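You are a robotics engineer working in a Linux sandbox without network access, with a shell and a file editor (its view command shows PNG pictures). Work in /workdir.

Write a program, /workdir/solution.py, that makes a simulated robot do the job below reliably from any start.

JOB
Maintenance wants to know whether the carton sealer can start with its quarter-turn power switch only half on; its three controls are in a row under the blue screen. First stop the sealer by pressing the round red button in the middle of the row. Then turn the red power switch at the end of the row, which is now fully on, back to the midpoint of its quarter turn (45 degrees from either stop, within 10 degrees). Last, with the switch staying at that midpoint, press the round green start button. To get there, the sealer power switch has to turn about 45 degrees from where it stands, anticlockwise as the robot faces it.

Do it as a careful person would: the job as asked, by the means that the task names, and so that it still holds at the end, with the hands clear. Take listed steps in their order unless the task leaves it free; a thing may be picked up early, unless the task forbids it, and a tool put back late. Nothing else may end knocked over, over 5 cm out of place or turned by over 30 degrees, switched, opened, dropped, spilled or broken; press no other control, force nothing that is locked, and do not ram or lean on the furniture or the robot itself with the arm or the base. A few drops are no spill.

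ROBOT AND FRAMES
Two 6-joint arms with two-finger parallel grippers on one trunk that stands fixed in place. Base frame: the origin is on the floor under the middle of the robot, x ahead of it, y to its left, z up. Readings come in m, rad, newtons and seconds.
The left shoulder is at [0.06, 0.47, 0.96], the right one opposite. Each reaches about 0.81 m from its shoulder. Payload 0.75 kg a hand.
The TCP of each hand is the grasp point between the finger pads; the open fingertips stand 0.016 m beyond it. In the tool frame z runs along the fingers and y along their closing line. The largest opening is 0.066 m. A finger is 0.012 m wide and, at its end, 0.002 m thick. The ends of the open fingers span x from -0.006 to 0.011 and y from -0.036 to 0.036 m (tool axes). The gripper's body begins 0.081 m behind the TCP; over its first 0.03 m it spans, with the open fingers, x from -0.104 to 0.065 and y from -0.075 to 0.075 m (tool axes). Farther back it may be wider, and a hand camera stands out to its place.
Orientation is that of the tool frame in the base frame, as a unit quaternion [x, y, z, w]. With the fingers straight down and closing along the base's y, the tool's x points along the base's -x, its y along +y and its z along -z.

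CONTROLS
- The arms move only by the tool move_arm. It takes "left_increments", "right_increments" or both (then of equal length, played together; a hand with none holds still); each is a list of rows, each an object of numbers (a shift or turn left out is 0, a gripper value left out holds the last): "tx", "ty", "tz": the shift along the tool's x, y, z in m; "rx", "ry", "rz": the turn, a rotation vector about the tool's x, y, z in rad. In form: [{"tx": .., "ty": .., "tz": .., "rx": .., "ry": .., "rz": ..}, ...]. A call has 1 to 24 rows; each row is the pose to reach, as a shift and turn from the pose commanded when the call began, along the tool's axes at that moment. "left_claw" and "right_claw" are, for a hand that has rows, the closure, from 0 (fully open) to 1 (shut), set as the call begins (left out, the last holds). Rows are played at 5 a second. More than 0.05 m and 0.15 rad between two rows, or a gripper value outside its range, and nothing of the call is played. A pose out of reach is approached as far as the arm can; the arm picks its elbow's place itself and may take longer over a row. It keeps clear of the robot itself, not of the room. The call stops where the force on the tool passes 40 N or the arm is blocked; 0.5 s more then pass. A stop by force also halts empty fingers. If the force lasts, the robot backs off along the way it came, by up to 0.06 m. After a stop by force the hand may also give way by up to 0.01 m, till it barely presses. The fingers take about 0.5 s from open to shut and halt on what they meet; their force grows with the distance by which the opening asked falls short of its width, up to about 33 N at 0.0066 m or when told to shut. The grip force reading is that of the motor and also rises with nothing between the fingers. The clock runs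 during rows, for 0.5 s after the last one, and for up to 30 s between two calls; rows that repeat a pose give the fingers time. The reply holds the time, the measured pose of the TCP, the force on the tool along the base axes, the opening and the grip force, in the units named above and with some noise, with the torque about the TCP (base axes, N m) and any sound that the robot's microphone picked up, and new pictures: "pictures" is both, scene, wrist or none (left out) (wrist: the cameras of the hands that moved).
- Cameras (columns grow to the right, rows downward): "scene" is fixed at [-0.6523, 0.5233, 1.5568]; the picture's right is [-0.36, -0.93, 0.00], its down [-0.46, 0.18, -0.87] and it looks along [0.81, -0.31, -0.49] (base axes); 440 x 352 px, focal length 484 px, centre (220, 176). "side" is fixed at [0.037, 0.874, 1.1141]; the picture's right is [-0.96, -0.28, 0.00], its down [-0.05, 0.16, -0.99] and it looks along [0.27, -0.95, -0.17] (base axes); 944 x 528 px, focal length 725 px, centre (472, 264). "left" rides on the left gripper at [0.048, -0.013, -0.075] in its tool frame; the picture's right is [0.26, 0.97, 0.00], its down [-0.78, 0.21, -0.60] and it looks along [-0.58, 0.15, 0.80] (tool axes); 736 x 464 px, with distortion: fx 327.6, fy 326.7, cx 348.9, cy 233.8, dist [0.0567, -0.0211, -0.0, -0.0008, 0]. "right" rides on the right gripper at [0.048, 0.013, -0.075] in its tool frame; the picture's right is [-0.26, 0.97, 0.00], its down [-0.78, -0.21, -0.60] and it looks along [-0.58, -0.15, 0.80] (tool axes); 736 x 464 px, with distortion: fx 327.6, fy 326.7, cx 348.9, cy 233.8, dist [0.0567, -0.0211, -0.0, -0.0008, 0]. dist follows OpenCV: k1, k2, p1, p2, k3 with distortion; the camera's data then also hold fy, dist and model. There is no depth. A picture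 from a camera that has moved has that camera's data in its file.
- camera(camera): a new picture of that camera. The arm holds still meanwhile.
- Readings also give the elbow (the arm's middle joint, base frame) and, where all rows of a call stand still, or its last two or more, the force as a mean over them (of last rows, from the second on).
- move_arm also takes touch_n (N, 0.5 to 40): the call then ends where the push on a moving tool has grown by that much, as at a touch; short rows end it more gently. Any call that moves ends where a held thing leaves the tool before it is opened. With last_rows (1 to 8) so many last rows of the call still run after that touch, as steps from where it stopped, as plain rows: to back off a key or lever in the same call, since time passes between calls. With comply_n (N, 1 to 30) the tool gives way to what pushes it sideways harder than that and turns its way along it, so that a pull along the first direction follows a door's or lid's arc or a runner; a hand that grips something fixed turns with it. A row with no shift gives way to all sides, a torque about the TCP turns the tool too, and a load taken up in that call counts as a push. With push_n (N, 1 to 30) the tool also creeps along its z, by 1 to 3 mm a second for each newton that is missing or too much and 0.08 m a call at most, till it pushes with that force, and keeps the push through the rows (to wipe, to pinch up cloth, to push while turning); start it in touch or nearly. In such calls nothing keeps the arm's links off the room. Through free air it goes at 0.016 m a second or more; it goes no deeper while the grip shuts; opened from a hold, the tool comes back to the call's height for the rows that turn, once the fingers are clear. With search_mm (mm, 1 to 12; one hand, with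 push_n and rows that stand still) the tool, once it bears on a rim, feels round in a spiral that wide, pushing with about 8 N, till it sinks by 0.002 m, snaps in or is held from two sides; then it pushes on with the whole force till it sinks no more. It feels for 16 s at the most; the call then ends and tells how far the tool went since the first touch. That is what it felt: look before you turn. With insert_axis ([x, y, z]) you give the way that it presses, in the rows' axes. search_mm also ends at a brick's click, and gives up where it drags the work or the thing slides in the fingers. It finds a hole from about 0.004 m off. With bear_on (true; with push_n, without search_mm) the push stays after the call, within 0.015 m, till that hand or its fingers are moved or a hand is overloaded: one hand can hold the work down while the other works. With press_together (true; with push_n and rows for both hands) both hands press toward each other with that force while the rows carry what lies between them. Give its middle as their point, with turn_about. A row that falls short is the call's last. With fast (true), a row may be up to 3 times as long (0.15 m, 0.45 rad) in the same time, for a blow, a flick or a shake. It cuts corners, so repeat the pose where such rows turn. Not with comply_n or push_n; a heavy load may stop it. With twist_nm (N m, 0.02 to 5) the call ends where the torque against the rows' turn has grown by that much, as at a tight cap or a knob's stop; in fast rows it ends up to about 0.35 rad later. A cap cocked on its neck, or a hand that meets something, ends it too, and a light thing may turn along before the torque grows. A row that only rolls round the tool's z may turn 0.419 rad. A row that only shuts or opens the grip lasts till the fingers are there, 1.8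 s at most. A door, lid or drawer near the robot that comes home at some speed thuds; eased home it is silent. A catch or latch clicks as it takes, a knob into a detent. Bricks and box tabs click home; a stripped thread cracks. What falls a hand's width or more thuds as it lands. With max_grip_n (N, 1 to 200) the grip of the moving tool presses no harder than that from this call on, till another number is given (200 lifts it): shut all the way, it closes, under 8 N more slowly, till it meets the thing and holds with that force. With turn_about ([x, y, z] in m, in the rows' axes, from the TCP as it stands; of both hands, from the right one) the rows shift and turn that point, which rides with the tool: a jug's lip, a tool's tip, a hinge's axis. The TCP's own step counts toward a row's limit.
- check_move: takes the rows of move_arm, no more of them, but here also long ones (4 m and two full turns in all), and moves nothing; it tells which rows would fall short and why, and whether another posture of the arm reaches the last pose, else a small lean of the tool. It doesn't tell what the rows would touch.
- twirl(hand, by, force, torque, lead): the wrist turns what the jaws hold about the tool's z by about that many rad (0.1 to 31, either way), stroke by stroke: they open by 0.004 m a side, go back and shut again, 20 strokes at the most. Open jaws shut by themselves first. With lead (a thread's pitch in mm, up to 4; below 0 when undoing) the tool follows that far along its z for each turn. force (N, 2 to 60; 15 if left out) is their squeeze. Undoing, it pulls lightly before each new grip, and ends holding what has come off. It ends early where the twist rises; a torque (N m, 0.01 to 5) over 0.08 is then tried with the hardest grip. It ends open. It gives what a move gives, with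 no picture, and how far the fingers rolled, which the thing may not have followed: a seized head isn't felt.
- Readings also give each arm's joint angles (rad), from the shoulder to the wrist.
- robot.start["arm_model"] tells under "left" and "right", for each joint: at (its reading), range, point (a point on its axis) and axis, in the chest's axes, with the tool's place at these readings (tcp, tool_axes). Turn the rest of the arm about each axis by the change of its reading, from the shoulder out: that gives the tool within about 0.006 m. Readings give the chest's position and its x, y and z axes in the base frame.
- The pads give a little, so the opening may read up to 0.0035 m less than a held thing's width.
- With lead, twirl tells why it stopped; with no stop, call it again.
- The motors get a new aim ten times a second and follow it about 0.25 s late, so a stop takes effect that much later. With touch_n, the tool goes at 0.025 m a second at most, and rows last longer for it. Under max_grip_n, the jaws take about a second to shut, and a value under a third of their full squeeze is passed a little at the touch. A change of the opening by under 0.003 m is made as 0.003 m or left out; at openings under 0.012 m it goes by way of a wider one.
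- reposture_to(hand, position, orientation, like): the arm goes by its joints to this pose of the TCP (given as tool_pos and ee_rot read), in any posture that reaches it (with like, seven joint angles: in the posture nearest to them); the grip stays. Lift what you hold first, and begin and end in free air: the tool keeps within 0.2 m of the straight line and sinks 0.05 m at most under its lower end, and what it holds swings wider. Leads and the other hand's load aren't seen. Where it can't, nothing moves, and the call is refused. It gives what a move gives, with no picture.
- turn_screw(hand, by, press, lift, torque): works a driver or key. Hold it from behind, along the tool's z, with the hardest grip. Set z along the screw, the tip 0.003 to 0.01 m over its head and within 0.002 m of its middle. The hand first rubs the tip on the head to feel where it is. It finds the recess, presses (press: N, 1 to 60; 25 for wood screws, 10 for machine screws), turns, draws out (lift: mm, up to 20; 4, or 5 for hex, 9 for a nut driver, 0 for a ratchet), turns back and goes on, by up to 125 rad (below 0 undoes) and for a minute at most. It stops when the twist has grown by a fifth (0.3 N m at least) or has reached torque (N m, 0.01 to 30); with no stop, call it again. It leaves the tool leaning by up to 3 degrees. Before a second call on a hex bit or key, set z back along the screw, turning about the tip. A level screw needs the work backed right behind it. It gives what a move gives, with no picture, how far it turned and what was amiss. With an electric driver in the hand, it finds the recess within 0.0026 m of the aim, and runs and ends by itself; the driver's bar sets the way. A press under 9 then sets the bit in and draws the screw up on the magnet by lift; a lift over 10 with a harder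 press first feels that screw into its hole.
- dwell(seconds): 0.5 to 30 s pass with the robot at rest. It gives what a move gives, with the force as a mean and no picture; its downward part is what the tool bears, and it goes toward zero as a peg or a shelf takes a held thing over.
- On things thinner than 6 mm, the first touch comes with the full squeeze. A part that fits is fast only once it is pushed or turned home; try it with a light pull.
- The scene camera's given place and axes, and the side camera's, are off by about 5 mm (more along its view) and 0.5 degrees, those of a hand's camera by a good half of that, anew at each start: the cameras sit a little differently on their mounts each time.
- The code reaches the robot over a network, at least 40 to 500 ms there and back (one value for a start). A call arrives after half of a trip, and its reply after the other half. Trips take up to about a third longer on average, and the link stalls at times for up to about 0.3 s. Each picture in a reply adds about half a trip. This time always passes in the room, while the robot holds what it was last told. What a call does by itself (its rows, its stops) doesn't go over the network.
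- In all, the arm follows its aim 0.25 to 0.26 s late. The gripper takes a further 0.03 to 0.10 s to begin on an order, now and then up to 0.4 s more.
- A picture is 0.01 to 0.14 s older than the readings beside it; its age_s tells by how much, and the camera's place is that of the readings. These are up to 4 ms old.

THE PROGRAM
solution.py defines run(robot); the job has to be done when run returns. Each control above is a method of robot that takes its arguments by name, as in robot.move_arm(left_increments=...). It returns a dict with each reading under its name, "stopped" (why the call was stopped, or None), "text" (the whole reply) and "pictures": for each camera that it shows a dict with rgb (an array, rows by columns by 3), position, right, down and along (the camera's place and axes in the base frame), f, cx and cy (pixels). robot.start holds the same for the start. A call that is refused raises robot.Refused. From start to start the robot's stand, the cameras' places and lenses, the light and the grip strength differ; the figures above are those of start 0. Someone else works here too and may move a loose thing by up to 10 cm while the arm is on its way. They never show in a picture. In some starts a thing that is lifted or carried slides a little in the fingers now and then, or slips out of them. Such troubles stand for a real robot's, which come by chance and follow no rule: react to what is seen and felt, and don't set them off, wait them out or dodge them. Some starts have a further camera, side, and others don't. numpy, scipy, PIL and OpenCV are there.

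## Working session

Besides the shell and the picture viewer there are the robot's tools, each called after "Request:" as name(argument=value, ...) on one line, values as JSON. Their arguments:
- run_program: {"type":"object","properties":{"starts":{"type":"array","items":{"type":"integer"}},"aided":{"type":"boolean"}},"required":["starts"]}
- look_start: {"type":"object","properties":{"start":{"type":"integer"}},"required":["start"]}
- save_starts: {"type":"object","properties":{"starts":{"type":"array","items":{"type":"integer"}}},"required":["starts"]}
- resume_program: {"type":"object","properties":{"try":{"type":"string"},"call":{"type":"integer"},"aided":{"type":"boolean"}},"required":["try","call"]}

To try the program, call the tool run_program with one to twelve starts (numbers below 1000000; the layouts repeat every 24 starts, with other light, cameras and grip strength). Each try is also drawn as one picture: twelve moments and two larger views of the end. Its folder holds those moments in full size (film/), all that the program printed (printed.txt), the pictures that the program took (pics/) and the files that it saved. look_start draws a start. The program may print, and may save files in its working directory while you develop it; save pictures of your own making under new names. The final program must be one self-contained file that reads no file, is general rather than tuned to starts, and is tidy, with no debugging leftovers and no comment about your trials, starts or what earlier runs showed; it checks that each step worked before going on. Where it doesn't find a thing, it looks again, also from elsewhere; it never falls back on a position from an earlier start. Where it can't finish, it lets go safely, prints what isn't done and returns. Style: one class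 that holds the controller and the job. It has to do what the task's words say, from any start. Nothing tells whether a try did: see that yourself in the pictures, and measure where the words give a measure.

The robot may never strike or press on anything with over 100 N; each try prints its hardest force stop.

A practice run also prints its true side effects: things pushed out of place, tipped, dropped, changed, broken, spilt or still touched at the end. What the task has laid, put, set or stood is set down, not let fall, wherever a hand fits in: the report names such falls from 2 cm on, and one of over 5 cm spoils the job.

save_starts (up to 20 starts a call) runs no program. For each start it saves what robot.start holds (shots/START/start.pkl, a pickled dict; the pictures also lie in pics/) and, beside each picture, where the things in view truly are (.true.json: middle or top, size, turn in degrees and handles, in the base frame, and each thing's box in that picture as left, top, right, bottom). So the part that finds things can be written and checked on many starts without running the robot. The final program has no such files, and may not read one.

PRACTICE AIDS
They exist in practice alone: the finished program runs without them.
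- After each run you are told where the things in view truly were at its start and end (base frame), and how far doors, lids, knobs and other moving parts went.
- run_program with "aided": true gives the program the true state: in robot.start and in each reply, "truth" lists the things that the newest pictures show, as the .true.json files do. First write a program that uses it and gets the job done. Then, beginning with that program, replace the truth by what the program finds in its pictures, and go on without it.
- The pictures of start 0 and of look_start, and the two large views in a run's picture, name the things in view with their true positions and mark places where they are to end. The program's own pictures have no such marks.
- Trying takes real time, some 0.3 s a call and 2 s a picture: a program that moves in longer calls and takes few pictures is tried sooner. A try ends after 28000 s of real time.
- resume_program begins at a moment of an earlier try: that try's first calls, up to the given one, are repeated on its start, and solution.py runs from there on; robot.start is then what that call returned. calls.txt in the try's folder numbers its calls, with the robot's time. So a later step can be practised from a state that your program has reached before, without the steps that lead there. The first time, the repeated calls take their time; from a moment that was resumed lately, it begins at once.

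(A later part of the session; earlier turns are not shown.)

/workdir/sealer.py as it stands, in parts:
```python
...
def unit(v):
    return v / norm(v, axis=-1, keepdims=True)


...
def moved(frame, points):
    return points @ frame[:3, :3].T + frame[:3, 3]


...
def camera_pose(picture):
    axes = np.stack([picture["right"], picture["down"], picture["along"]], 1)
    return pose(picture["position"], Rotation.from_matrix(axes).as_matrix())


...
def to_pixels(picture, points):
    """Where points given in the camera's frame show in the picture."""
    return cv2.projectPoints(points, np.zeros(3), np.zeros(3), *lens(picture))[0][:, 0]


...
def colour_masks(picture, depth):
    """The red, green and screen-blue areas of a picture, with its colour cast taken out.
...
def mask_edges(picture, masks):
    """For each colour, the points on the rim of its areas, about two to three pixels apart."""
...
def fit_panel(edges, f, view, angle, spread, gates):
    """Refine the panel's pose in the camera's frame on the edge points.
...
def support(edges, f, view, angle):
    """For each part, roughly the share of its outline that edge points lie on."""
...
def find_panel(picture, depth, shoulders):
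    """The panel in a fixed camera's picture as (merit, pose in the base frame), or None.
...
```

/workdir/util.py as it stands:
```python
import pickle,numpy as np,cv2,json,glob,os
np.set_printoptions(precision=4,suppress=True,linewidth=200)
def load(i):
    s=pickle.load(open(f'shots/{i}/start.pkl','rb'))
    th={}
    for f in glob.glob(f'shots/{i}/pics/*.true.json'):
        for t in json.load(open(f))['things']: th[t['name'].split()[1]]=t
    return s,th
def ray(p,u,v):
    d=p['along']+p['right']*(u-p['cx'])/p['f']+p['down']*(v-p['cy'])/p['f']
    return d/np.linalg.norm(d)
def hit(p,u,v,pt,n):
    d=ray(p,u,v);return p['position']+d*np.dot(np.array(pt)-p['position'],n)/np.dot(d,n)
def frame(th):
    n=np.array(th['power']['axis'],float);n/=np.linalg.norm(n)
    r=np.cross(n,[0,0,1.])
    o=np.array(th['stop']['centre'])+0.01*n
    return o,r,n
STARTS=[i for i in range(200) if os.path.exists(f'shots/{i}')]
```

View /workdir/view_454790b.png

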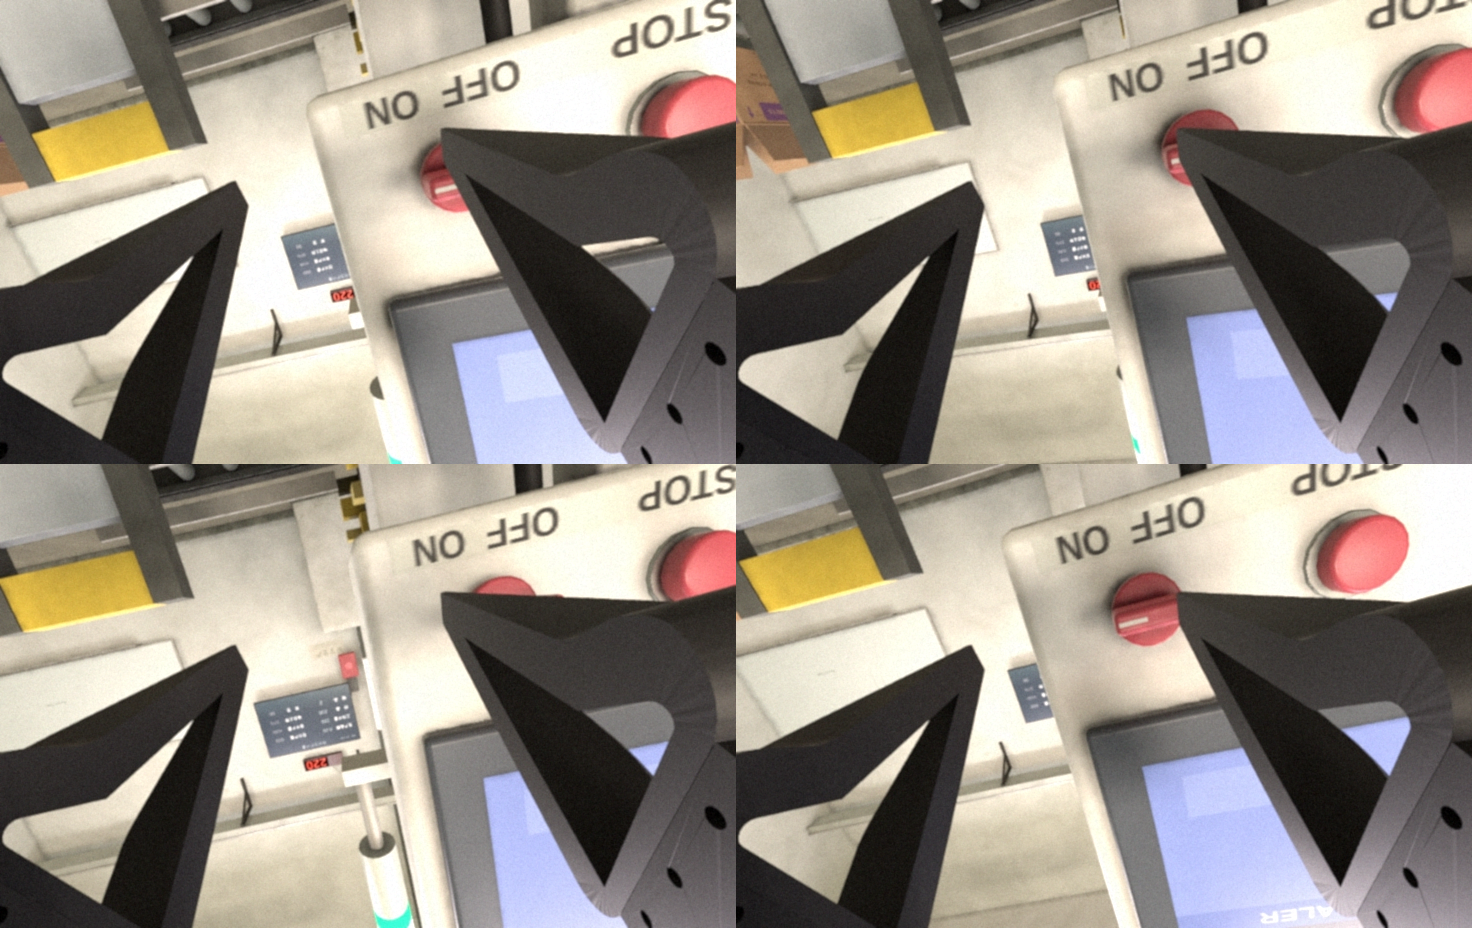

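Request:
save_starts(starts=[80,81,82,83,84,85,86,87,88,89,90,91,92,93,94,95,96,97,98,99])

```text
shots/80: start.pkl, pics/000_scene.true.json, pics/000_right.true.json, pics/000_left.true.json, pics/000_side.true.json
shots/81: start.pkl, pics/000_scene.true.json, pics/000_right.true.json, pics/000_left.true.json, pics/000_side.true.json
shots/82: start.pkl, pics/000_scene.true.json, pics/000_right.true.json, pics/000_left.true.json, pics/000_side.true.json
shots/83: start.pkl, pics/000_scene.true.json, pics/000_right.true.json, pics/000_left.true.json, pics/000_side.true.json
shots/84: start.pkl, pics/000_scene.true.json, pics/000_right.true.json, pics/000_left.true.json, pics/000_side.true.json
shots/85: start.pkl, pics/000_scene.true.json, pics/000_right.true.json, pics/000_left.true.json, pics/000_side.true.json
shots/86: start.pkl, pics/000_scene.true.json, pics/000_right.true.json, pics/000_left.true.json, pics/000_side.true.json
shots/87: start.pkl, pics/000_scene.true.json, pics/000_right.true.json, pics/000_left.true.json, pics/000_side.true.json
shots/88: start.pkl, pics/000_scene.true.json, pics/000_right.true.json, pics/000_left.true.json, pics/000_side.true.json
shots/89: start.pkl, pics/000_scene.true.json, pics/000_right.true.json, pics/000_left.true.json, pics/000_side.true.json
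shots/90: start.pkl, pics/000_scene.true.json, pics/000_right.true.json, pics/000_left.true.json, pics/000_side.true.json
shots/91: start.pkl, pics/000_scene.true.json, pics/000_right.true.json, pics/000_left.true.json, pics/000_side.true.json
shots/92: start.pkl, pics/000_scene.true.json, pics/000_right.true.json, pics/000_left.true.json, pics/000_side.true.json
shots/93: start.pkl, pics/000_scene.true.json, pics/000_right.true.json, pics/000_left.true.json, pics/000_side.true.json
shots/94: start.pkl, pics/000_scene.true.json, pics/000_right.true.json, pics/000_left.true.json, pics/000_side.true.json
shots/95: start.pkl, pics/000_scene.true.json, pics/000_right.true.json, pics/000_left.true.json, pics/000_side.true.json
shots/96: start.pkl, pics/000_scene.true.json, pics/000_right.true.json, pics/000_left.true.json, pics/000_side.true.json
shots/97: start.pkl, pics/000_scene.true.json, pics/000_right.true.json, pics/000_left.true.json, pics/000_side.true.json
shots/98: start.pkl, pics/000_scene.true.json, pics/000_right.true.json, pics/000_left.true.json, pics/000_side.true.json
shots/99: start.pkl, pics/000_scene.true.json, pics/000_right.true.json, pics/000_left.true.json, pics/000_side.true.json
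```

Request:
save_starts(starts=[100,102,103,104,105,106,107,108,109,110,111,112,113,114,115,116,117,118,119,120])

```text
shots/100: start.pkl, pics/000_scene.true.json, pics/000_right.true.json, pics/000_left.true.json, pics/000_side.true.json
shots/102: start.pkl, pics/000_scene.true.json, pics/000_right.true.json, pics/000_left.true.json, pics/000_side.true.json
shots/103: start.pkl, pics/000_scene.true.json, pics/000_right.true.json, pics/000_left.true.json, pics/000_side.true.json
shots/104: start.pkl, pics/000_scene.true.json, pics/000_right.true.json, pics/000_left.true.json, pics/000_side.true.json
shots/105: start.pkl, pics/000_scene.true.json, pics/000_right.true.json, pics/000_left.true.json, pics/000_side.true.json
shots/106: start.pkl, pics/000_scene.true.json, pics/000_right.true.json, pics/000_left.true.json, pics/000_side.true.json
shots/107: start.pkl, pics/000_scene.true.json, pics/000_right.true.json, pics/000_left.true.json, pics/000_side.true.json
shots/108: start.pkl, pics/000_scene.true.json, pics/000_right.true.json, pics/000_left.true.json, pics/000_side.true.json
shots/109: start.pkl, pics/000_scene.true.json, pics/000_right.true.json, pics/000_left.true.json, pics/000_side.true.json
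shots/110: start.pkl, pics/000_scene.true.json, pics/000_right.true.json, pics/000_left.true.json, pics/000_side.true.json
shots/111: start.pkl, pics/000_scene.true.json, pics/000_right.true.json, pics/000_left.true.json, pics/000_side.true.json
shots/112: start.pkl, pics/000_scene.true.json, pics/000_right.true.json, pics/000_left.true.json, pics/000_side.true.json
shots/113: start.pkl, pics/000_scene.true.json, pics/000_right.true.json, pics/000_left.true.json, pics/000_side.true.json
shots/114: start.pkl, pics/000_scene.true.json, pics/000_right.true.json, pics/000_left.true.json, pics/000_side.true.json
shots/115: start.pkl, pics/000_scene.true.json, pics/000_right.true.json, pics/000_left.true.json, pics/000_side.true.json
shots/116: start.pkl, pics/000_scene.true.json, pics/000_right.true.json, pics/000_left.true.json, pics/000_side.true.json
shots/117: start.pkl, pics/000_scene.true.json, pics/000_right.true.json, pics/000_left.true.json, pics/000_side.true.json
shots/118: start.pkl, pics/000_scene.true.json, pics/000_right.true.json, pics/000_left.true.json, pics/000_side.true.json
shots/119: start.pkl, pics/000_scene.true.json, pics/000_right.true.json, pics/000_left.true.json, pics/000_side.true.json
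shots/120: start.pkl, pics/000_scene.true.json, pics/000_right.true.json, pics/000_left.true.json, pics/000_side.true.json
```

Request:
save_starts(starts=[121,122,123,124,125,126,127,128,129,130,131,132,133,134,135,136,137,138,139,140])

```text
shots/121: start.pkl, pics/000_scene.true.json, pics/000_right.true.json, pics/000_left.true.json, pics/000_side.true.json
shots/122: start.pkl, pics/000_scene.true.json, pics/000_right.true.json, pics/000_left.true.json, pics/000_side.true.json
shots/123: start.pkl, pics/000_scene.true.json, pics/000_right.true.json, pics/000_left.true.json, pics/000_side.true.json
shots/124: start.pkl, pics/000_scene.true.json, pics/000_right.true.json, pics/000_left.true.json, pics/000_side.true.json
shots/125: start.pkl, pics/000_scene.true.json, pics/000_right.true.json, pics/000_left.true.json, pics/000_side.true.json
shots/126: start.pkl, pics/000_scene.true.json, pics/000_right.true.json, pics/000_left.true.json, pics/000_side.true.json
shots/127: start.pkl, pics/000_scene.true.json, pics/000_right.true.json, pics/000_left.true.json, pics/000_side.true.json
shots/128: start.pkl, pics/000_scene.true.json, pics/000_right.true.json, pics/000_left.true.json, pics/000_side.true.json
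shots/129: start.pkl, pics/000_scene.true.json, pics/000_right.true.json, pics/000_left.true.json, pics/000_side.true.json
shots/130: start.pkl, pics/000_scene.true.json, pics/000_right.true.json, pics/000_left.true.json, pics/000_side.true.json
shots/131: start.pkl, pics/000_scene.true.json, pics/000_right.true.json, pics/000_left.true.json, pics/000_side.true.json
shots/132: start.pkl, pics/000_scene.true.json, pics/000_right.true.json, pics/000_left.true.json, pics/000_side.true.json
shots/133: start.pkl, pics/000_scene.true.json, pics/000_right.true.json, pics/000_left.true.json, pics/000_side.true.json
shots/134: start.pkl, pics/000_scene.true.json, pics/000_right.true.json, pics/000_left.true.json, pics/000_side.true.json
shots/135: start.pkl, pics/000_scene.true.json, pics/000_right.true.json, pics/000_left.true.json, pics/000_side.true.json
shots/136: start.pkl, pics/000_scene.true.json, pics/000_right.true.json, pics/000_left.true.json, pics/000_side.true.json
shots/137: start.pkl, pics/000_scene.true.json, pics/000_right.true.json, pics/000_left.true.json, pics/000_side.true.json
shots/138: start.pkl, pics/000_scene.true.json, pics/000_right.true.json, pics/000_left.true.json, pics/000_side.true.json
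shots/139: start.pkl, pics/000_scene.true.json, pics/000_right.true.json, pics/000_left.true.json, pics/000_side.true.json
shots/140: start.pkl, pics/000_scene.true.json, pics/000_right.true.json, pics/000_left.true.json, pics/000_side.true.json
```

Request:
save_starts(starts=[141,142,143,144,145,146,147,148,149,150,151,152,153,154,155,156,157,158,159,160])

```text
shots/141: start.pkl, pics/000_scene.true.json, pics/000_right.true.json, pics/000_left.true.json, pics/000_side.true.json
shots/142: start.pkl, pics/000_scene.true.json, pics/000_right.true.json, pics/000_left.true.json, pics/000_side.true.json
shots/143: start.pkl, pics/000_scene.true.json, pics/000_right.true.json, pics/000_left.true.json, pics/000_side.true.json
shots/144: start.pkl, pics/000_scene.true.json, pics/000_right.true.json, pics/000_left.true.json, pics/000_side.true.json
shots/145: start.pkl, pics/000_scene.true.json, pics/000_right.true.json, pics/000_left.true.json, pics/000_side.true.json
shots/146: start.pkl, pics/000_scene.true.json, pics/000_right.true.json, pics/000_left.true.json, pics/000_side.true.json
shots/147: start.pkl, pics/000_scene.true.json, pics/000_right.true.json, pics/000_left.true.json, pics/000_side.true.json
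shots/148: start.pkl, pics/000_scene.true.json, pics/000_right.true.json, pics/000_left.true.json, pics/000_side.true.json
shots/149: start.pkl, pics/000_scene.true.json, pics/000_right.true.json, pics/000_left.true.json, pics/000_side.true.json
shots/150: start.pkl, pics/000_scene.true.json, pics/000_right.true.json, pics/000_left.true.json, pics/000_side.true.json
shots/151: start.pkl, pics/000_scene.true.json, pics/000_right.true.json, pics/000_left.true.json, pics/000_side.true.json
shots/152: start.pkl, pics/000_scene.true.json, pics/000_right.true.json, pics/000_left.true.json, pics/000_side.true.json
shots/153: start.pkl, pics/000_scene.true.json, pics/000_right.true.json, pics/000_left.true.json, pics/000_side.true.json
shots/154: start.pkl, pics/000_scene.true.json, pics/000_right.true.json, pics/000_left.true.json, pics/000_side.true.json
shots/155: start.pkl, pics/000_scene.true.json, pics/000_right.true.json, pics/000_left.true.json, pics/000_side.true.json
shots/156: start.pkl, pics/000_scene.true.json, pics/000_right.true.json, pics/000_left.true.json, pics/000_side.true.json
shots/157: start.pkl, pics/000_scene.true.json, pics/000_right.true.json, pics/000_left.true.json, pics/000_side.true.json
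shots/158: start.pkl, pics/000_scene.true.json, pics/000_right.true.json, pics/000_left.true.json, pics/000_side.true.json
shots/159: start.pkl, pics/000_scene.true.json, pics/000_right.true.json, pics/000_left.true.json, pics/000_side.true.json
shots/160: start.pkl, pics/000_scene.true.json, pics/000_right.true.json, pics/000_left.true.json, pics/000_side.true.json
```

Request:
save_starts(starts=[161,162,163,164,165,166,167,168,169,170,171,172,173,174,175,176,177,178,179,180])

```text
shots/161: start.pkl, pics/000_scene.true.json, pics/000_right.true.json, pics/000_left.true.json, pics/000_side.true.json
shots/162: start.pkl, pics/000_scene.true.json, pics/000_right.true.json, pics/000_left.true.json, pics/000_side.true.json
shots/163: start.pkl, pics/000_scene.true.json, pics/000_right.true.json, pics/000_left.true.json, pics/000_side.true.json
shots/164: start.pkl, pics/000_scene.true.json, pics/000_right.true.json, pics/000_left.true.json, pics/000_side.true.json
shots/165: start.pkl, pics/000_scene.true.json, pics/000_right.true.json, pics/000_left.true.json, pics/000_side.true.json
shots/166: start.pkl, pics/000_scene.true.json, pics/000_right.true.json, pics/000_left.true.json, pics/000_side.true.json
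shots/167: start.pkl, pics/000_scene.true.json, pics/000_right.true.json, pics/000_left.true.json, pics/000_side.true.json
shots/168: start.pkl, pics/000_scene.true.json, pics/000_right.true.json, pics/000_left.true.json, pics/000_side.true.json
shots/169: start.pkl, pics/000_scene.true.json, pics/000_right.true.json, pics/000_left.true.json, pics/000_side.true.json
shots/170: start.pkl, pics/000_scene.true.json, pics/000_right.true.json, pics/000_left.true.json, pics/000_side.true.json
shots/171: start.pkl, pics/000_scene.true.json, pics/000_right.true.json, pics/000_left.true.json, pics/000_side.true.json
shots/172: start.pkl, pics/000_scene.true.json, pics/000_right.true.json, pics/000_left.true.json, pics/000_side.true.json
shots/173: start.pkl, pics/000_scene.true.json, pics/000_right.true.json, pics/000_left.true.json, pics/000_side.true.json
shots/174: start.pkl, pics/000_scene.true.json, pics/000_right.true.json, pics/000_left.true.json, pics/000_side.true.json
shots/175: start.pkl, pics/000_scene.true.json, pics/000_right.true.json, pics/000_left.true.json, pics/000_side.true.json
shots/176: start.pkl, pics/000_scene.true.json, pics/000_right.true.json, pics/000_left.true.json, pics/000_side.true.json
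shots/177: start.pkl, pics/000_scene.true.json, pics/000_right.true.json, pics/000_left.true.json, pics/000_side.true.json
shots/178: start.pkl, pics/000_scene.true.json, pics/000_right.true.json, pics/000_left.true.json, pics/000_side.true.json
shots/179: start.pkl, pics/000_scene.true.json, pics/000_right.true.json, pics/000_left.true.json, pics/000_side.true.json
shots/180: start.pkl, pics/000_scene.true.json, pics/000_right.true.json, pics/000_left.true.json, pics/000_side.true.json
```

Request:
save_starts(starts=[181,182,183,184,185,186,187,188,189,190,191,192,193,194,195,196,197,198,199,200])

```text
shots/181: start.pkl, pics/000_scene.true.json, pics/000_right.true.json, pics/000_left.true.json, pics/000_side.true.json
shots/182: start.pkl, pics/000_scene.true.json, pics/000_right.true.json, pics/000_left.true.json, pics/000_side.true.json
shots/183: start.pkl, pics/000_scene.true.json, pics/000_right.true.json, pics/000_left.true.json, pics/000_side.true.json
shots/184: start.pkl, pics/000_scene.true.json, pics/000_right.true.json, pics/000_left.true.json, pics/000_side.true.json
shots/185: start.pkl, pics/000_scene.true.json, pics/000_right.true.json, pics/000_left.true.json, pics/000_side.true.json
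shots/186: start.pkl, pics/000_scene.true.json, pics/000_right.true.json, pics/000_left.true.json, pics/000_side.true.json
shots/187: start.pkl, pics/000_scene.true.json, pics/000_right.true.json, pics/000_left.true.json, pics/000_side.true.json
shots/188: start.pkl, pics/000_scene.true.json, pics/000_right.true.json, pics/000_left.true.json, pics/000_side.true.json
shots/189: start.pkl, pics/000_scene.true.json, pics/000_right.true.json, pics/000_left.true.json, pics/000_side.true.json
shots/190: start.pkl, pics/000_scene.true.json, pics/000_right.true.json, pics/000_left.true.json, pics/000_side.true.json
shots/191: start.pkl, pics/000_scene.true.json, pics/000_right.true.json, pics/000_left.true.json, pics/000_side.true.json
shots/192: start.pkl, pics/000_scene.true.json, pics/000_right.true.json, pics/000_left.true.json, pics/000_side.true.json
shots/193: start.pkl, pics/000_scene.true.json, pics/000_right.true.json, pics/000_left.true.json, pics/000_side.true.json
shots/194: start.pkl, pics/000_scene.true.json, pics/000_right.true.json, pics/000_left.true.json, pics/000_side.true.json
shots/195: start.pkl, pics/000_scene.true.json, pics/000_right.true.json, pics/000_left.true.json, pics/000_side.true.json
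shots/196: start.pkl, pics/000_scene.true.json, pics/000_right.true.json, pics/000_left.true.json, pics/000_side.true.json
shots/197: start.pkl, pics/000_scene.true.json, pics/000_right.true.json, pics/000_left.true.json, pics/000_side.true.json
shots/198: start.pkl, pics/000_scene.true.json, pics/000_right.true.json, pics/000_left.true.json, pics/000_side.true.json
shots/199: start.pkl, pics/000_scene.true.json, pics/000_right.true.json, pics/000_left.true.json, pics/000_side.true.json
shots/200: start.pkl, pics/000_scene.true.json, pics/000_right.true.json, pics/000_left.true.json, pics/000_side.true.json
```

```bash
cd /workdir && sed -i 's/^STARTS=.*/STARTS=sorted(int(d) for d in os.listdir("shots"))/' util.py && cat > t_loc.py <<'EOF'
from util import load,frame,STARTS
import sealer as S,numpy as np,pickle
rows=[]
for i in STARTS:
    s,th=load(i);o,r,n=frame(th)
    for c in ('scene','side'):
        p=s['pictures'][c];cos=float(-n@S.unit(p['position']-o))
        for d in (1,.55):
            e=S.find_panel(p,d,np.array([[.06,.47,.96],[.06,-.47,.96]]))
            rows.append((i,c,d,cos,None if e is None else (e[0],(e[1][:3,3]-o)*1000,np.degrees(np.arctan2(np.cross(-n,e[1][:3,2])[2],-n@e[1][:3,2])))))
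pickle.dump(rows,open('loc.pkl','wb'))
EOF
time python3 t_loc.py; python3 - <<'EOF'
import pickle,numpy as np
np.set_printoptions(precision=0,suppress=True)
rows=pickle.load(open('loc.pkl','rb'))
for c in ('scene','side'):
  for d in (1,.55):
    for lo,hi in ((-1,0),(0,.1),(.1,.2),(.2,.35),(.35,.6),(.6,1)):
        R=[r for r in rows if r[1]==c and r[2]==d and lo<r[3]<=hi]
        if not R: continue
        E=np.array([np.linalg.norm(r[4][1]) for r in R if r[4]])
        print(c,d,lo,hi,'n',len(R),'found',len(E),'' if not len(E) else 'med %.0f max %.0f >30: %d'%(np.median(E),E.max(),(E>30).sum()))
for r in rows:
    if r[4] and (np.linalg.norm(r[4][1])>30 or abs(r[4][2])>4): print(r[0],r[1],r[2],'cos %.2f m %.1f'%(r[3],r[4][0]),r[4][1],'%.1f'%r[4][2])
print('scene none',[(r[0],r[2]) for r in rows if r[1]=='scene' and not r[4]])
EOF
```

```text
scene 1 0 0.1 n 15 found 13 med 13 max 33 >30: 1
scene 1 0.1 0.2 n 15 found 15 med 9 max 17 >30: 0
scene 1 0.2 0.35 n 22 found 22 med 9 max 13 >30: 0
scene 1 0.35 0.6 n 27 found 25 med 9 max 26 >30: 0
scene 1 0.6 1 n 120 found 117 med 10 max 31 >30: 1
scene 0.55 0 0.1 n 15 found 13 med 13 max 44 >30: 1
scene 0.55 0.1 0.2 n 15 found 15 med 10 max 63 >30: 1
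scene 0.55 0.2 0.35 n 22 found 22 med 9 max 21 >30: 0
scene 0.55 0.35 0.6 n 27 found 26 med 9 max 32 >30: 1
scene 0.55 0.6 1 n 120 found 119 med 10 max 86 >30: 2
side 1 0 0.1 n 17 found 16 med 6 max 879 >30: 3
side 1 0.1 0.2 n 32 found 32 med 6 max 16 >30: 0
side 1 0.2 0.35 n 45 found 45 med 5 max 17 >30: 0
side 1 0.35 0.6 n 26 found 24 med 6 max 16 >30: 0
side 1 0.6 1 n 79 found 79 med 8 max 30 >30: 0
side 0.55 0 0.1 n 17 found 15 med 7 max 895 >30: 3
side 0.55 0.1 0.2 n 32 found 31 med 6 max 13 >30: 0
side 0.55 0.2 0.35 n 45 found 45 med 5 max 20 >30: 0
side 0.55 0.35 0.6 n 26 found 25 med 6 max 18 >30: 0
side 0.55 0.6 1 n 79 found 79 med 8 max 36 >30: 1
12 scene 1 cos 0.81 m 3.4 [-29.  -6.   9.] 4.1
53 scene 0.55 cos 0.53 m 2.2 [ 24.  13. -16.] -3.8
65 scene 0.55 cos 0.68 m 3.6 [-45. -14.  72.] -0.5
78 scene 0.55 cos 0.16 m 5.3 [-17. -40.  46.] 0.5
105 side 1 cos 0.03 m 4.6 [  20. -745. -466.] 1.3
105 side 0.55 cos 0.03 m 4.6 [  20. -760. -473.] 1.3
106 scene 0.55 cos 0.69 m 5.0 [-32. -10.  14.] 0.2
110 scene 0.55 cos 0.06 m 5.1 [ -9. -32.  29.] -0.1
153 side 0.55 cos 0.95 m 3.7 [ 33. -13.  -2.] 0.5
162 side 1 cos 0.03 m 4.1 [   6. -483. -369.] 0.9
162 side 0.55 cos 0.03 m 4.3 [   7. -477. -365.] 0.7
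184 scene 1 cos 0.06 m 3.9 [ -6. -23. -23.] -0.5
454790 side 1 cos 0.04 m 4.1 [   6. -164.  -45.] 1.6
454790 side 0.55 cos 0.04 m 4.0 [   6. -179.  -49.] 1.6
scene none [(42, 1), (53, 1), (82, 1), (95, 1), (95, 0.55), (99, 1), (99, 0.55), (178, 1), (178, 0.55), (181, 1), (181, 0.55)]
real	2m27.811s
user	2m27.091s
sys	0m2.317s
```

```bash
cd /workdir && python3 - <<'EOF'
import pickle,numpy as np,cv2,sealer as S
from numpy.linalg import inv
from util import load,frame
np.set_printoptions(precision=0,suppress=True)
rows=pickle.load(open('loc.pkl','rb'))
for r in sorted(rows,key=lambda r:r[3]):
    if r[3]<.075 and r[2]==1:
        s,th=load(r[0]);p=s['pictures'][r[1]];e=S.find_panel(p,1,np.array([[.06,.47,.96],[.06,-.47,.96]]))
        other=[x for x in rows if x[0]==r[0] and x[1]!=r[1] and x[2]==1][0]
        t=''
        if e:
            ed=S.mask_edges(p,S.colour_masks(p,1));v=S.fit_panel(ed,p['f'],inv(S.camera_pose(p))@e[1],0,(.002,)*3+(.01,)*3,(3,2))
            t='m %.1f err %3.0f '%(e[0],np.linalg.norm(r[4][1]))+' '.join('%.2f'%v for v in S.support(ed,p['f'],v,0).values())
        print(r[0],r[1],'cos %.3f'%r[3],t,'| other cos %.2f'%other[3],'none' if not other[4] else 'm %.1f'%other[4][0])
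ims=[]
for i,c in ((105,'side'),(162,'side'),(454790,'side'),(95,'scene'),(99,'scene'),(178,'scene'),(181,'scene'),(82,'scene')):
    s,th=load(i);p=s['pictures'][c];o,_,_=frame(th)
    u,v=S.to_pixels(p,S.moved(inv(S.camera_pose(p)),o[None]))[0].astype(int)
    im=cv2.copyMakeBorder(p['rgb'][:,:,::-1],200,200,200,200,0);h=110 if c=='scene' else 150
    im=cv2.resize(im[v+200-int(1.3*h):v+200+int(.7*h),u+200-h:u+200+h],(340,340));cv2.putText(im,f'{i} {c}',(5,20),0,.6,(0,255,255),2);ims.append(im)
cv2.imwrite('z.png',np.vstack([np.hstack(ims[:4]),np.hstack(ims[4:])]))
EOF
```

```text
128 side cos 0.012  | other cos 0.53 m 3.2
178 scene cos 0.023  | other cos 0.36 m 3.0
162 side cos 0.028 m 4.1 err 608 0.98 0.19 0.64 0.75 | other cos 0.73 m 4.1
105 side cos 0.030 m 4.6 err 879 0.80 0.15 0.58 1.00 | other cos 0.76 m 4.8
111 scene cos 0.032 m 3.4 err  27 0.82 0.66 0.64 0.45 | other cos 0.95 m 4.4
99 scene cos 0.034  | other cos 0.94 m 4.7
454790 side cos 0.035 m 4.1 err 170 0.55 0.42 0.43 0.89 | other cos 0.51 m 3.3
195 side cos 0.044 m 4.3 err   6 0.83 0.77 0.78 0.01 | other cos 0.74 m 4.3
167 scene cos 0.048 m 4.1 err  18 0.82 0.80 0.76 0.02 | other cos 0.84 m 4.3
184 scene cos 0.056 m 3.9 err  33 0.64 0.72 0.64 0.16 | other cos 0.85 m 3.9
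124 side cos 0.056 m 4.9 err   4 0.52 0.95 0.91 0.84 | other cos 0.82 m 4.8
94 side cos 0.057 m 4.9 err   8 0.98 0.72 0.55 0.87 | other cos 0.57 m 3.7
40 side cos 0.057 m 5.1 err   9 0.72 0.86 0.91 0.85 | other cos 0.51 m 4.8
12 side cos 0.057 m 4.6 err   9 0.92 0.83 0.56 0.79 | other cos 0.81 m 3.4
171 side cos 0.059 m 4.8 err   6 0.42 0.90 0.86 0.86 | other cos 0.62 m 3.9
93 scene cos 0.059 m 5.0 err   9 0.94 0.79 0.81 0.82 | other cos 0.51 m 5.0
47 scene cos 0.059 m 4.7 err  20 0.85 0.79 0.83 0.02 | other cos 0.75 m 5.0
112 side cos 0.060 m 4.7 err   6 0.85 0.85 0.63 0.78 | other cos 0.49 m 5.4
44 scene cos 0.063 m 4.4 err  13 0.88 0.83 0.80 0.64 | other cos 0.89 m 5.1
110 scene cos 0.065 m 4.5 err   7 0.64 0.92 0.97 0.65 | other cos 0.83 m 4.2
79 side cos 0.068 m 5.1 err   3 0.90 0.85 0.94 0.79 | other cos 0.84 m 5.0
```

View /workdir/z.png

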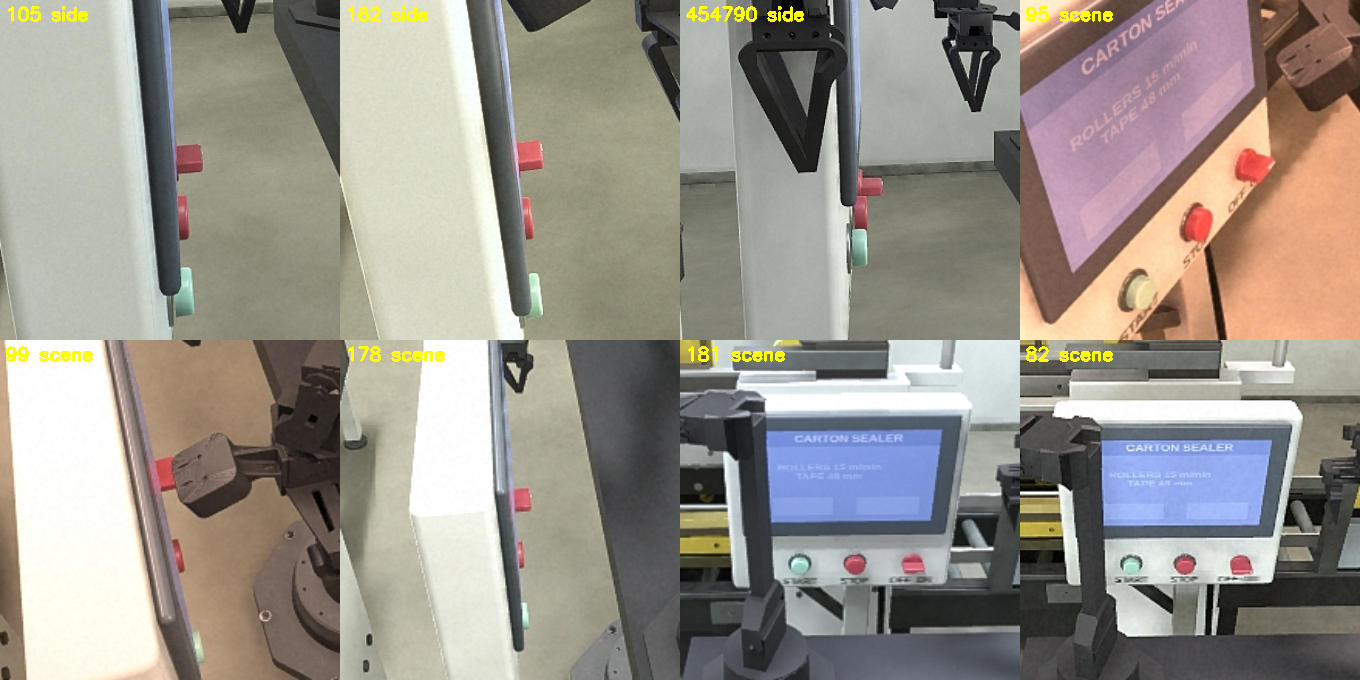

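```bash
cd /workdir; md5sum sealer.py solution.py; wc -l sealer.py; sed -n 1,330p sealer.py
```

```text
35ff6fa474177a6ee52f442ee933424a  sealer.py
35ff6fa474177a6ee52f442ee933424a  solution.py
961 sealer.py
"""Stop the carton sealer, set its power switch half on, and press START.

The fixed cameras find the control panel. From then on the working hand is steered by its own
camera, which fits a model of the panel to the coloured outlines that it sees.

Poses are 4 x 4 matrices. The panel's frame has its origin on the panel's face under the stop
button, x to the right as one faces it, y up and z out of the face. The switch's angle is that of
its white pointer, anticlockwise from x.
"""
import itertools

import cv2
import numpy as np
from numpy.linalg import inv, norm
from scipy.ndimage import binary_fill_holes, binary_opening
from scipy.optimize import least_squares
from scipy.spatial.transform import Rotation

X, Y, Z = np.eye(3)
HANDS = ("left", "right")
JOINTS = [0, 1, 3, 4, 5, 6]         # the readings' third joint is a fixed one

# The panel, in its own frame (m).
PLACE = {"start": -0.103, "stop": 0.0, "switch": 0.107}
RADIUS = {"start": 0.016, "stop": 0.0176, "switch": 0.0197}
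COLOUR = {"start": "green", "stop": "red", "switch": "red", "screen": "blue"}
BUTTON_TOP, DISC_TOP, BAR_TOP, BAR_HALF_WIDTH = 0.016, 0.007, 0.028, 0.0052
BUTTON_SIDE = (0.002, 0.0123)       # between its bezel and its rounded top
POINTER_FROM, POINTER_TO, POINTER_HALF_WIDTH = 0.004, 0.018, 0.0013
SCREEN = ((-0.1727, 0.129), (0.0976, 0.2662), (0.0091,))
HOUSING = ((-0.235, -0.06, -0.6), (0.18, 0.315, 0.012))
CONTROL_ROW = ((-0.125, -0.02, 0.0), (0.13, 0.02, BAR_TOP))

# The robot: boxes in the base frame, and balls (x, y, z, radius) in the tool frame.
REACH = 0.81
SELF_MARGIN = 0.028                 # that the robot keeps between a hand and its own arm
DECK = ((-0.23, -0.6, 0.78), (0.18, 0.6, 0.833))
MAST = ((-0.23, -0.04, 0.8), (-0.15, 0.04, 1.7))
FINGER_BALLS = [(0, 0, 0, 0.005)] + [(0.002, y, z, r) for y in (-0.036, 0.036)
                                     for z, r in ((0.008, 0.01), (-0.015, 0.018), (-0.045, 0.026))]
HAND_BALLS = np.array(
    FINGER_BALLS
    + [(0, y, -0.08, 0.026) for y in (-0.058, -0.03, 0, 0.03, 0.058)]
    + [(0.048, 0, -0.075, 0.025), (-0.09, 0, -0.115, 0.031), (-0.05, 0, -0.125, 0.024)]
    + [(0, 0, z, 0.034) for z in (-0.12, -0.16, -0.2)])
TIP_OUTLINE = np.array([(-0.0044, 0.033, 0), (-0.0017, 0.033, 0.016), (0.0087, 0.033, 0.016),
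                        (0.0087, 0.0347, 0.016), (0.0124, 0.04, 0)])
TIP = np.array([0.003, 0, 0.016])   # middle of the shut fingers' end
PAD = np.array([0.003, 0, 0.007])   # the point between the pads that takes the switch

COLOUR_DEPTHS = (1.0, 0.55)         # the usual one, then one for washed-out pictures
GRIP_HEIGHT = 0.019                 # of that point over the panel's face
STANDOFF = 0.055                    # back along the fingers, where work begins and ends
SPARE = 0.02                        # more than that, till the hand has seen the panel
HALF_TURN = np.radians(45)


class Failed(Exception):
    """A step could not be done."""


def unit(v):
    return v / norm(v, axis=-1, keepdims=True)


def turn(axis, angle):
    """Rotation matrix about an axis; a stack of them for an array of angles."""
    return Rotation.from_rotvec(np.multiply.outer(angle, axis)).as_matrix()


def pose(position=(0, 0, 0), axes=np.eye(3)):
    matrix = np.eye(4)
    matrix[:3, :3], matrix[:3, 3] = axes, position
    return matrix


def moved(frame, points):
    return points @ frame[:3, :3].T + frame[:3, 3]


def rotvec(axes):
    return Rotation.from_matrix(axes).as_rotvec()


def as_rows(steps):
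    return [dict(zip(("tx", "ty", "tz", "rx", "ry", "rz"), np.r_[step[:3, 3], rotvec(step[:3, :3])].tolist()))
            for step in steps]


def about_switch(angle):
    """The motion, in the panel's frame, of a thing that turns with the switch."""
    return pose(X * PLACE["switch"], turn(Z, angle)) @ pose(-X * PLACE["switch"])


def box_distance(points, box):
    low, high = np.array(box)
    outside = np.maximum(low - points, points - high)
    return norm(np.maximum(outside, 0), axis=-1) + np.minimum(outside.max(-1), 0)


def corners(spans):
    return np.array(list(itertools.product(*spans)))


def panel_parts(angle):
    """The coloured parts of the panel, each a list of convex solids given by their corners."""
    def cylinder(name, low, high):
        around = np.linspace(0, 2 * np.pi, 24, endpoint=False)
        ring = RADIUS[name] * np.c_[np.cos(around), np.sin(around), 0 * around] + X * PLACE[name]
        return np.vstack([ring + Z * low, ring + Z * high])

    knob = pose(X * PLACE["switch"], turn(Z, angle))
    bar = ((-RADIUS["switch"], RADIUS["switch"]), (-BAR_HALF_WIDTH, BAR_HALF_WIDTH), (DISC_TOP, BAR_TOP))
    return {"start": [cylinder("start", *BUTTON_SIDE)],
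            "stop": [cylinder("stop", *BUTTON_SIDE)],
            "switch": [cylinder("switch", 0, DISC_TOP), moved(knob, corners(bar))],
            "screen": [corners(SCREEN)]}


def camera_pose(picture):
    axes = np.stack([picture["right"], picture["down"], picture["along"]], 1)
    return pose(picture["position"], Rotation.from_matrix(axes).as_matrix())


def lens(picture):
    f = picture["f"]
    matrix = np.array([[f, 0, picture["cx"]], [0, picture.get("fy", f), picture["cy"]], [0, 0, 1]])
    return matrix, np.asarray(picture.get("dist", np.zeros(5)), float)


def to_pixels(picture, points):
    """Where points given in the camera's frame show in the picture."""
    return cv2.projectPoints(points, np.zeros(3), np.zeros(3), *lens(picture))[0][:, 0]


def to_flat(picture, pixels):
    """Pixels as an ideal lens would have them, counted from the picture's centre."""
    if not len(pixels):
        return np.zeros((0, 2))
    pixels = np.asarray(pixels, float).reshape(-1, 1, 2)
    return cv2.undistortPoints(pixels, *lens(picture))[:, 0] * picture["f"]


def colour_masks(picture, depth):
    """The red, green and screen-blue areas of a picture, with its colour cast taken out.

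    `depth` is how deep the green and the blue have to be; glare makes them pale.
    """
    image = cv2.GaussianBlur(picture["rgb"].astype(np.float32), (0, 0), 0.6)
    sample = image[::4, ::4].reshape(-1, 3)
    pale = sample[(sample.min(1) > 0.7 * sample.max(1)) & (sample.max(1) < 250)]
    if len(pale) > 100:
        white = np.median(pale[pale.min(1) >= np.percentile(pale.min(1), 88)], axis=0)
        image *= np.clip(white.mean() / white, (0.96, 0.93, 0.85), (1.18, 1.07, 1.05))
    r, g, b = image.transpose(2, 0, 1)
    blue = (b - r > 0.07 * depth * (b + r)) & (b > g + 10 * depth) & (b > 110)
    if blue.any():
        blue &= b > 0.72 * np.percentile(b[blue], 70)
    masks = {"red": (r - g > 0.17 * (r + g)) & (r > 55) & (b > g - 0.1 * r),
             "green": (g - r > 0.055 * depth * (r + g) + np.maximum(90 - g, 0) / 4) & (g > 0.97 * b),
             "blue": blue}
    speck = np.ones((3, 3), bool)
    return {name: binary_fill_holes(binary_opening(mask, speck)).astype(np.uint8) for name, mask in masks.items()}


def blobs(mask, largest):
    """Centres and radii (px) of a mask's biggest blobs; those that meet at a neck are parted."""
    found = []
    for trim in (0, 2, 4):
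        core = cv2.erode(mask, np.ones((3, 3), np.uint8), iterations=trim)
        _, _, stats, centres = cv2.connectedComponentsWithStats(core)
        for centre, area in zip(centres[1:], stats[1:, cv2.CC_STAT_AREA]):
            radius = np.sqrt(area / np.pi) + trim
            if radius < largest and all(norm(centre - other[:2]) > 0.5 * other[2] for other in found):
                found.append(np.r_[centre, radius])
    found = np.reshape(sorted(found, key=lambda blob: -blob[2])[:25], (-1, 3))
    return found[:, :2], found[:, 2]


def mask_edges(picture, masks):
    """For each colour, the points on the rim of its areas, about two to three pixels apart."""
    edges = {}
    for name, mask in masks.items():
        rows, columns = np.nonzero(mask[:, 1:] != mask[:, :-1])
        across = np.c_[columns + 0.5, rows]
        rows, columns = np.nonzero(mask[1:] != mask[:-1])
        edges[name] = to_flat(picture, np.vstack([across, np.c_[columns, rows + 0.5]])[::2])
    return edges


def outline(view, solid):
    """The rays from the camera to the corners of a convex solid's outline, in order."""
    rays = unit(moved(view, solid))
    flat = rays[:, :2] / (rays @ rays.mean(0))[:, None]
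    return rays[cv2.convexHull(flat.astype(np.float32), returnPoints=False)[:, 0]]


def outline_gaps(edges, f, view, angle):
    """For each part, how far (px) the edge points of its colour lie outside its outline.

    `view` is the panel's pose in the camera's frame.
    """
    def gap(points, solid):
        rays = outline(view, solid)
        normals = np.cross(rays, np.roll(rays, -1, 0))
        normals *= (-np.sign(normals @ rays.mean(0)) / norm(normals[:, :2], axis=1))[:, None]
        return (points @ normals[:, :2].T + f * normals[:, 2]).max(1)

    return {name: np.min([gap(edges[COLOUR[name]], solid) for solid in solids], axis=0)
            for name, solids in panel_parts(angle).items()}


def fit_panel(edges, f, view, angle, spread, gates):
    """Refine the panel's pose in the camera's frame on the edge points.

    `spread` tells how far its place and axes may be off; `gates` are the shrinking distances (px)
    within which a point is taken to belong to an outline.
    """
    def shifted(x):
        return view @ pose(x[:3], Rotation.from_rotvec(x[3:]).as_matrix())

    x, prior = np.zeros(6), np.diag(np.asarray(spread, float) ** -2)
    for gate in gates:
        here, *nearby = (outline_gaps(edges, f, shifted(x + step), angle) for step in 1e-5 * np.eye(7, 6, -1))
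        hessian, slope = prior.copy(), prior @ x
        for name, gap in here.items():
            if name == "screen" and gate > 20:
                continue
            weight = (np.clip(1 - (gap / gate) ** 2, 0, 1) / gate) ** 2
            jacobian = np.stack([(other[name] - gap) / 1e-5 for other in nearby], 1)
            hessian += jacobian.T @ (jacobian * weight[:, None])
            slope += jacobian.T @ (weight * gap)
        x -= np.linalg.solve(hessian, slope)
    return shifted(x)


def support(edges, f, view, angle):
    """For each part, roughly the share of its outline that edge points lie on."""
    shares = {}
    solids = panel_parts(angle)
    for name, gap in outline_gaps(edges, f, view, angle).items():
        rays = outline(view, np.vstack(solids[name]))
        length = f * norm(rays - np.roll(rays, 1, 0), axis=1).sum()
        tolerance = max(1.5, 0.0012 * f / norm(moved(view, solids[name][0]).mean(0)))
        shares[name] = min(1.0, np.sum(abs(gap) < tolerance) / (0.63 * length))
    return shares


def pointer_angle(picture, view):
    """The direction of the white pointer on the switch's bar, or None where it doesn't show."""
    step, play = 0.00025, 0.003
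    along, across = np.meshgrid(np.arange(0.001, POINTER_TO, step), np.arange(-0.0035, 0.0036, step))
    template = np.float32((along > POINTER_FROM) & (abs(across) < POINTER_HALF_WIDTH))
    template = cv2.GaussianBlur(template, (0, 0), 1.2)
    window = corners([(0.001 - play, POINTER_TO + play), (-0.0035 - play, 0.0035 + play), (BAR_TOP,)])
    grid = np.float32((window - window[0])[:, :2] / step)
    r, g = cv2.GaussianBlur(picture["rgb"].astype(np.float32), (0, 0), 0.6).transpose(2, 0, 1)[:2]
    paleness = g / (r + g + 10)

    def match(angle):
        points = moved(view @ pose(X * PLACE["switch"], turn(Z, angle)), window)
        if points[:, 2].min() < 0.03:
            return 0
        warp = cv2.getPerspectiveTransform(np.float32(to_pixels(picture, points)), grid)
        top = cv2.warpPerspective(paleness, warp, np.round(grid[-1]).astype(int).tolist(), borderValue=0.5)
        return cv2.matchTemplate(top, template, cv2.TM_CCOEFF_NORMED).max() if top.std() > 0.02 else 0

    rough = max(np.radians(np.arange(-20, 111, 4)), key=match)
    nearby = np.radians(np.arange(-5, 6))
    scores = [match(rough + change) for change in nearby]
    curve = np.polyfit(nearby, scores, 2)
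    if max(scores) < 0.7 or curve[0] >= 0:
        return None
    return rough + np.clip(-curve[1] / (2 * curve[0]), nearby[0], nearby[-1])


def upright(position, out):
    """A panel's pose with the face upright and looking as nearly as may be along `out`."""
    out = unit(out * [1, 1, 0])
    return pose(position, np.stack([np.cross(Z, out), Z, out], 1))


def find_panel(picture, depth, shoulders):
    """The panel in a fixed camera's picture as (merit, pose in the base frame), or None.

    Any two blobs, taken for two controls of a level row, give a pose. Those within reach that put
    the screen on blue are fitted, and the one with most of its outlines seen is kept.
    """
    masks, camera, f = colour_masks(picture, depth), camera_pose(picture), picture["f"]
    rays = {}
    for colour in ("red", "green"):
        centres, sizes = blobs(masks[colour], 0.08 * f)
        flat = to_flat(picture, centres)
        directions = unit(np.c_[flat / f, np.ones(len(flat))]) @ camera[:3, :3].T
        rays[colour] = list(zip(directions, sizes / f))

    on_screen = corners([np.linspace(*span, 9)[1:-1] for span in SCREEN[:2]] + [SCREEN[2]])
    guesses = []
    for first, second in itertools.combinations(PLACE, 2):
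        for (a, size_a), (b, size_b) in itertools.product(rays[COLOUR[first]], rays[COLOUR[second]]):
            if a is b or a[2] * b[2] <= 0:
                continue
            along = b * a[2] / b[2] - a
            distance = (PLACE[second] - PLACE[first]) / norm(along)
            if not all(0.007 < size * distance < 0.03 for size in (size_a, size_b)):
                continue
            panel = upright(camera[:3, 3] + a * distance, np.cross(along, Z))
            panel = panel @ pose((-PLACE[first], 0, -0.012))
            points = moved(inv(camera) @ panel, on_screen)
            facing = points[:, 2].min() > 0.05 and moved(inv(panel), camera[:3, 3])[2] > 0
            if not facing or norm(shoulders - panel[:3, 3], axis=1).min() > REACH:
                continue
            pixels = np.round(to_pixels(picture, points)).astype(int)
            pixels = pixels[np.all((pixels >= 0) & (pixels < masks["blue"].shape[::-1]), axis=1)]
            guesses.append((np.count_nonzero(masks["blue"][pixels[:, 1], pixels[:, 0]]), panel))

    edges, found = mask_edges(picture, masks), []
    for blue, panel in sorted(guesses, key=lambda guess: -guess[0])[:6]:
        if blue < 3:
            break
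        view = fit_panel(edges, f, inv(camera) @ panel, 0, (0.05,) * 3 + (0.01, 0.2, 0.01),
                         (12, 12, 8, 8, 5, 5, 3, 3, 2))
        seen = support(edges, f, view, 0)
        controls = sorted(seen[name] for name in PLACE)
        if controls[1] > 0.4 and seen["screen"] > (0.05 if controls[0] > 0.4 else 0.2):
            panel = camera @ view
            found.append((sum(controls) + 3 * seen["screen"], upright(panel[:3, 3], panel[:3, 2])))
    return max(found, key=lambda entry: entry[0], default=None)
```

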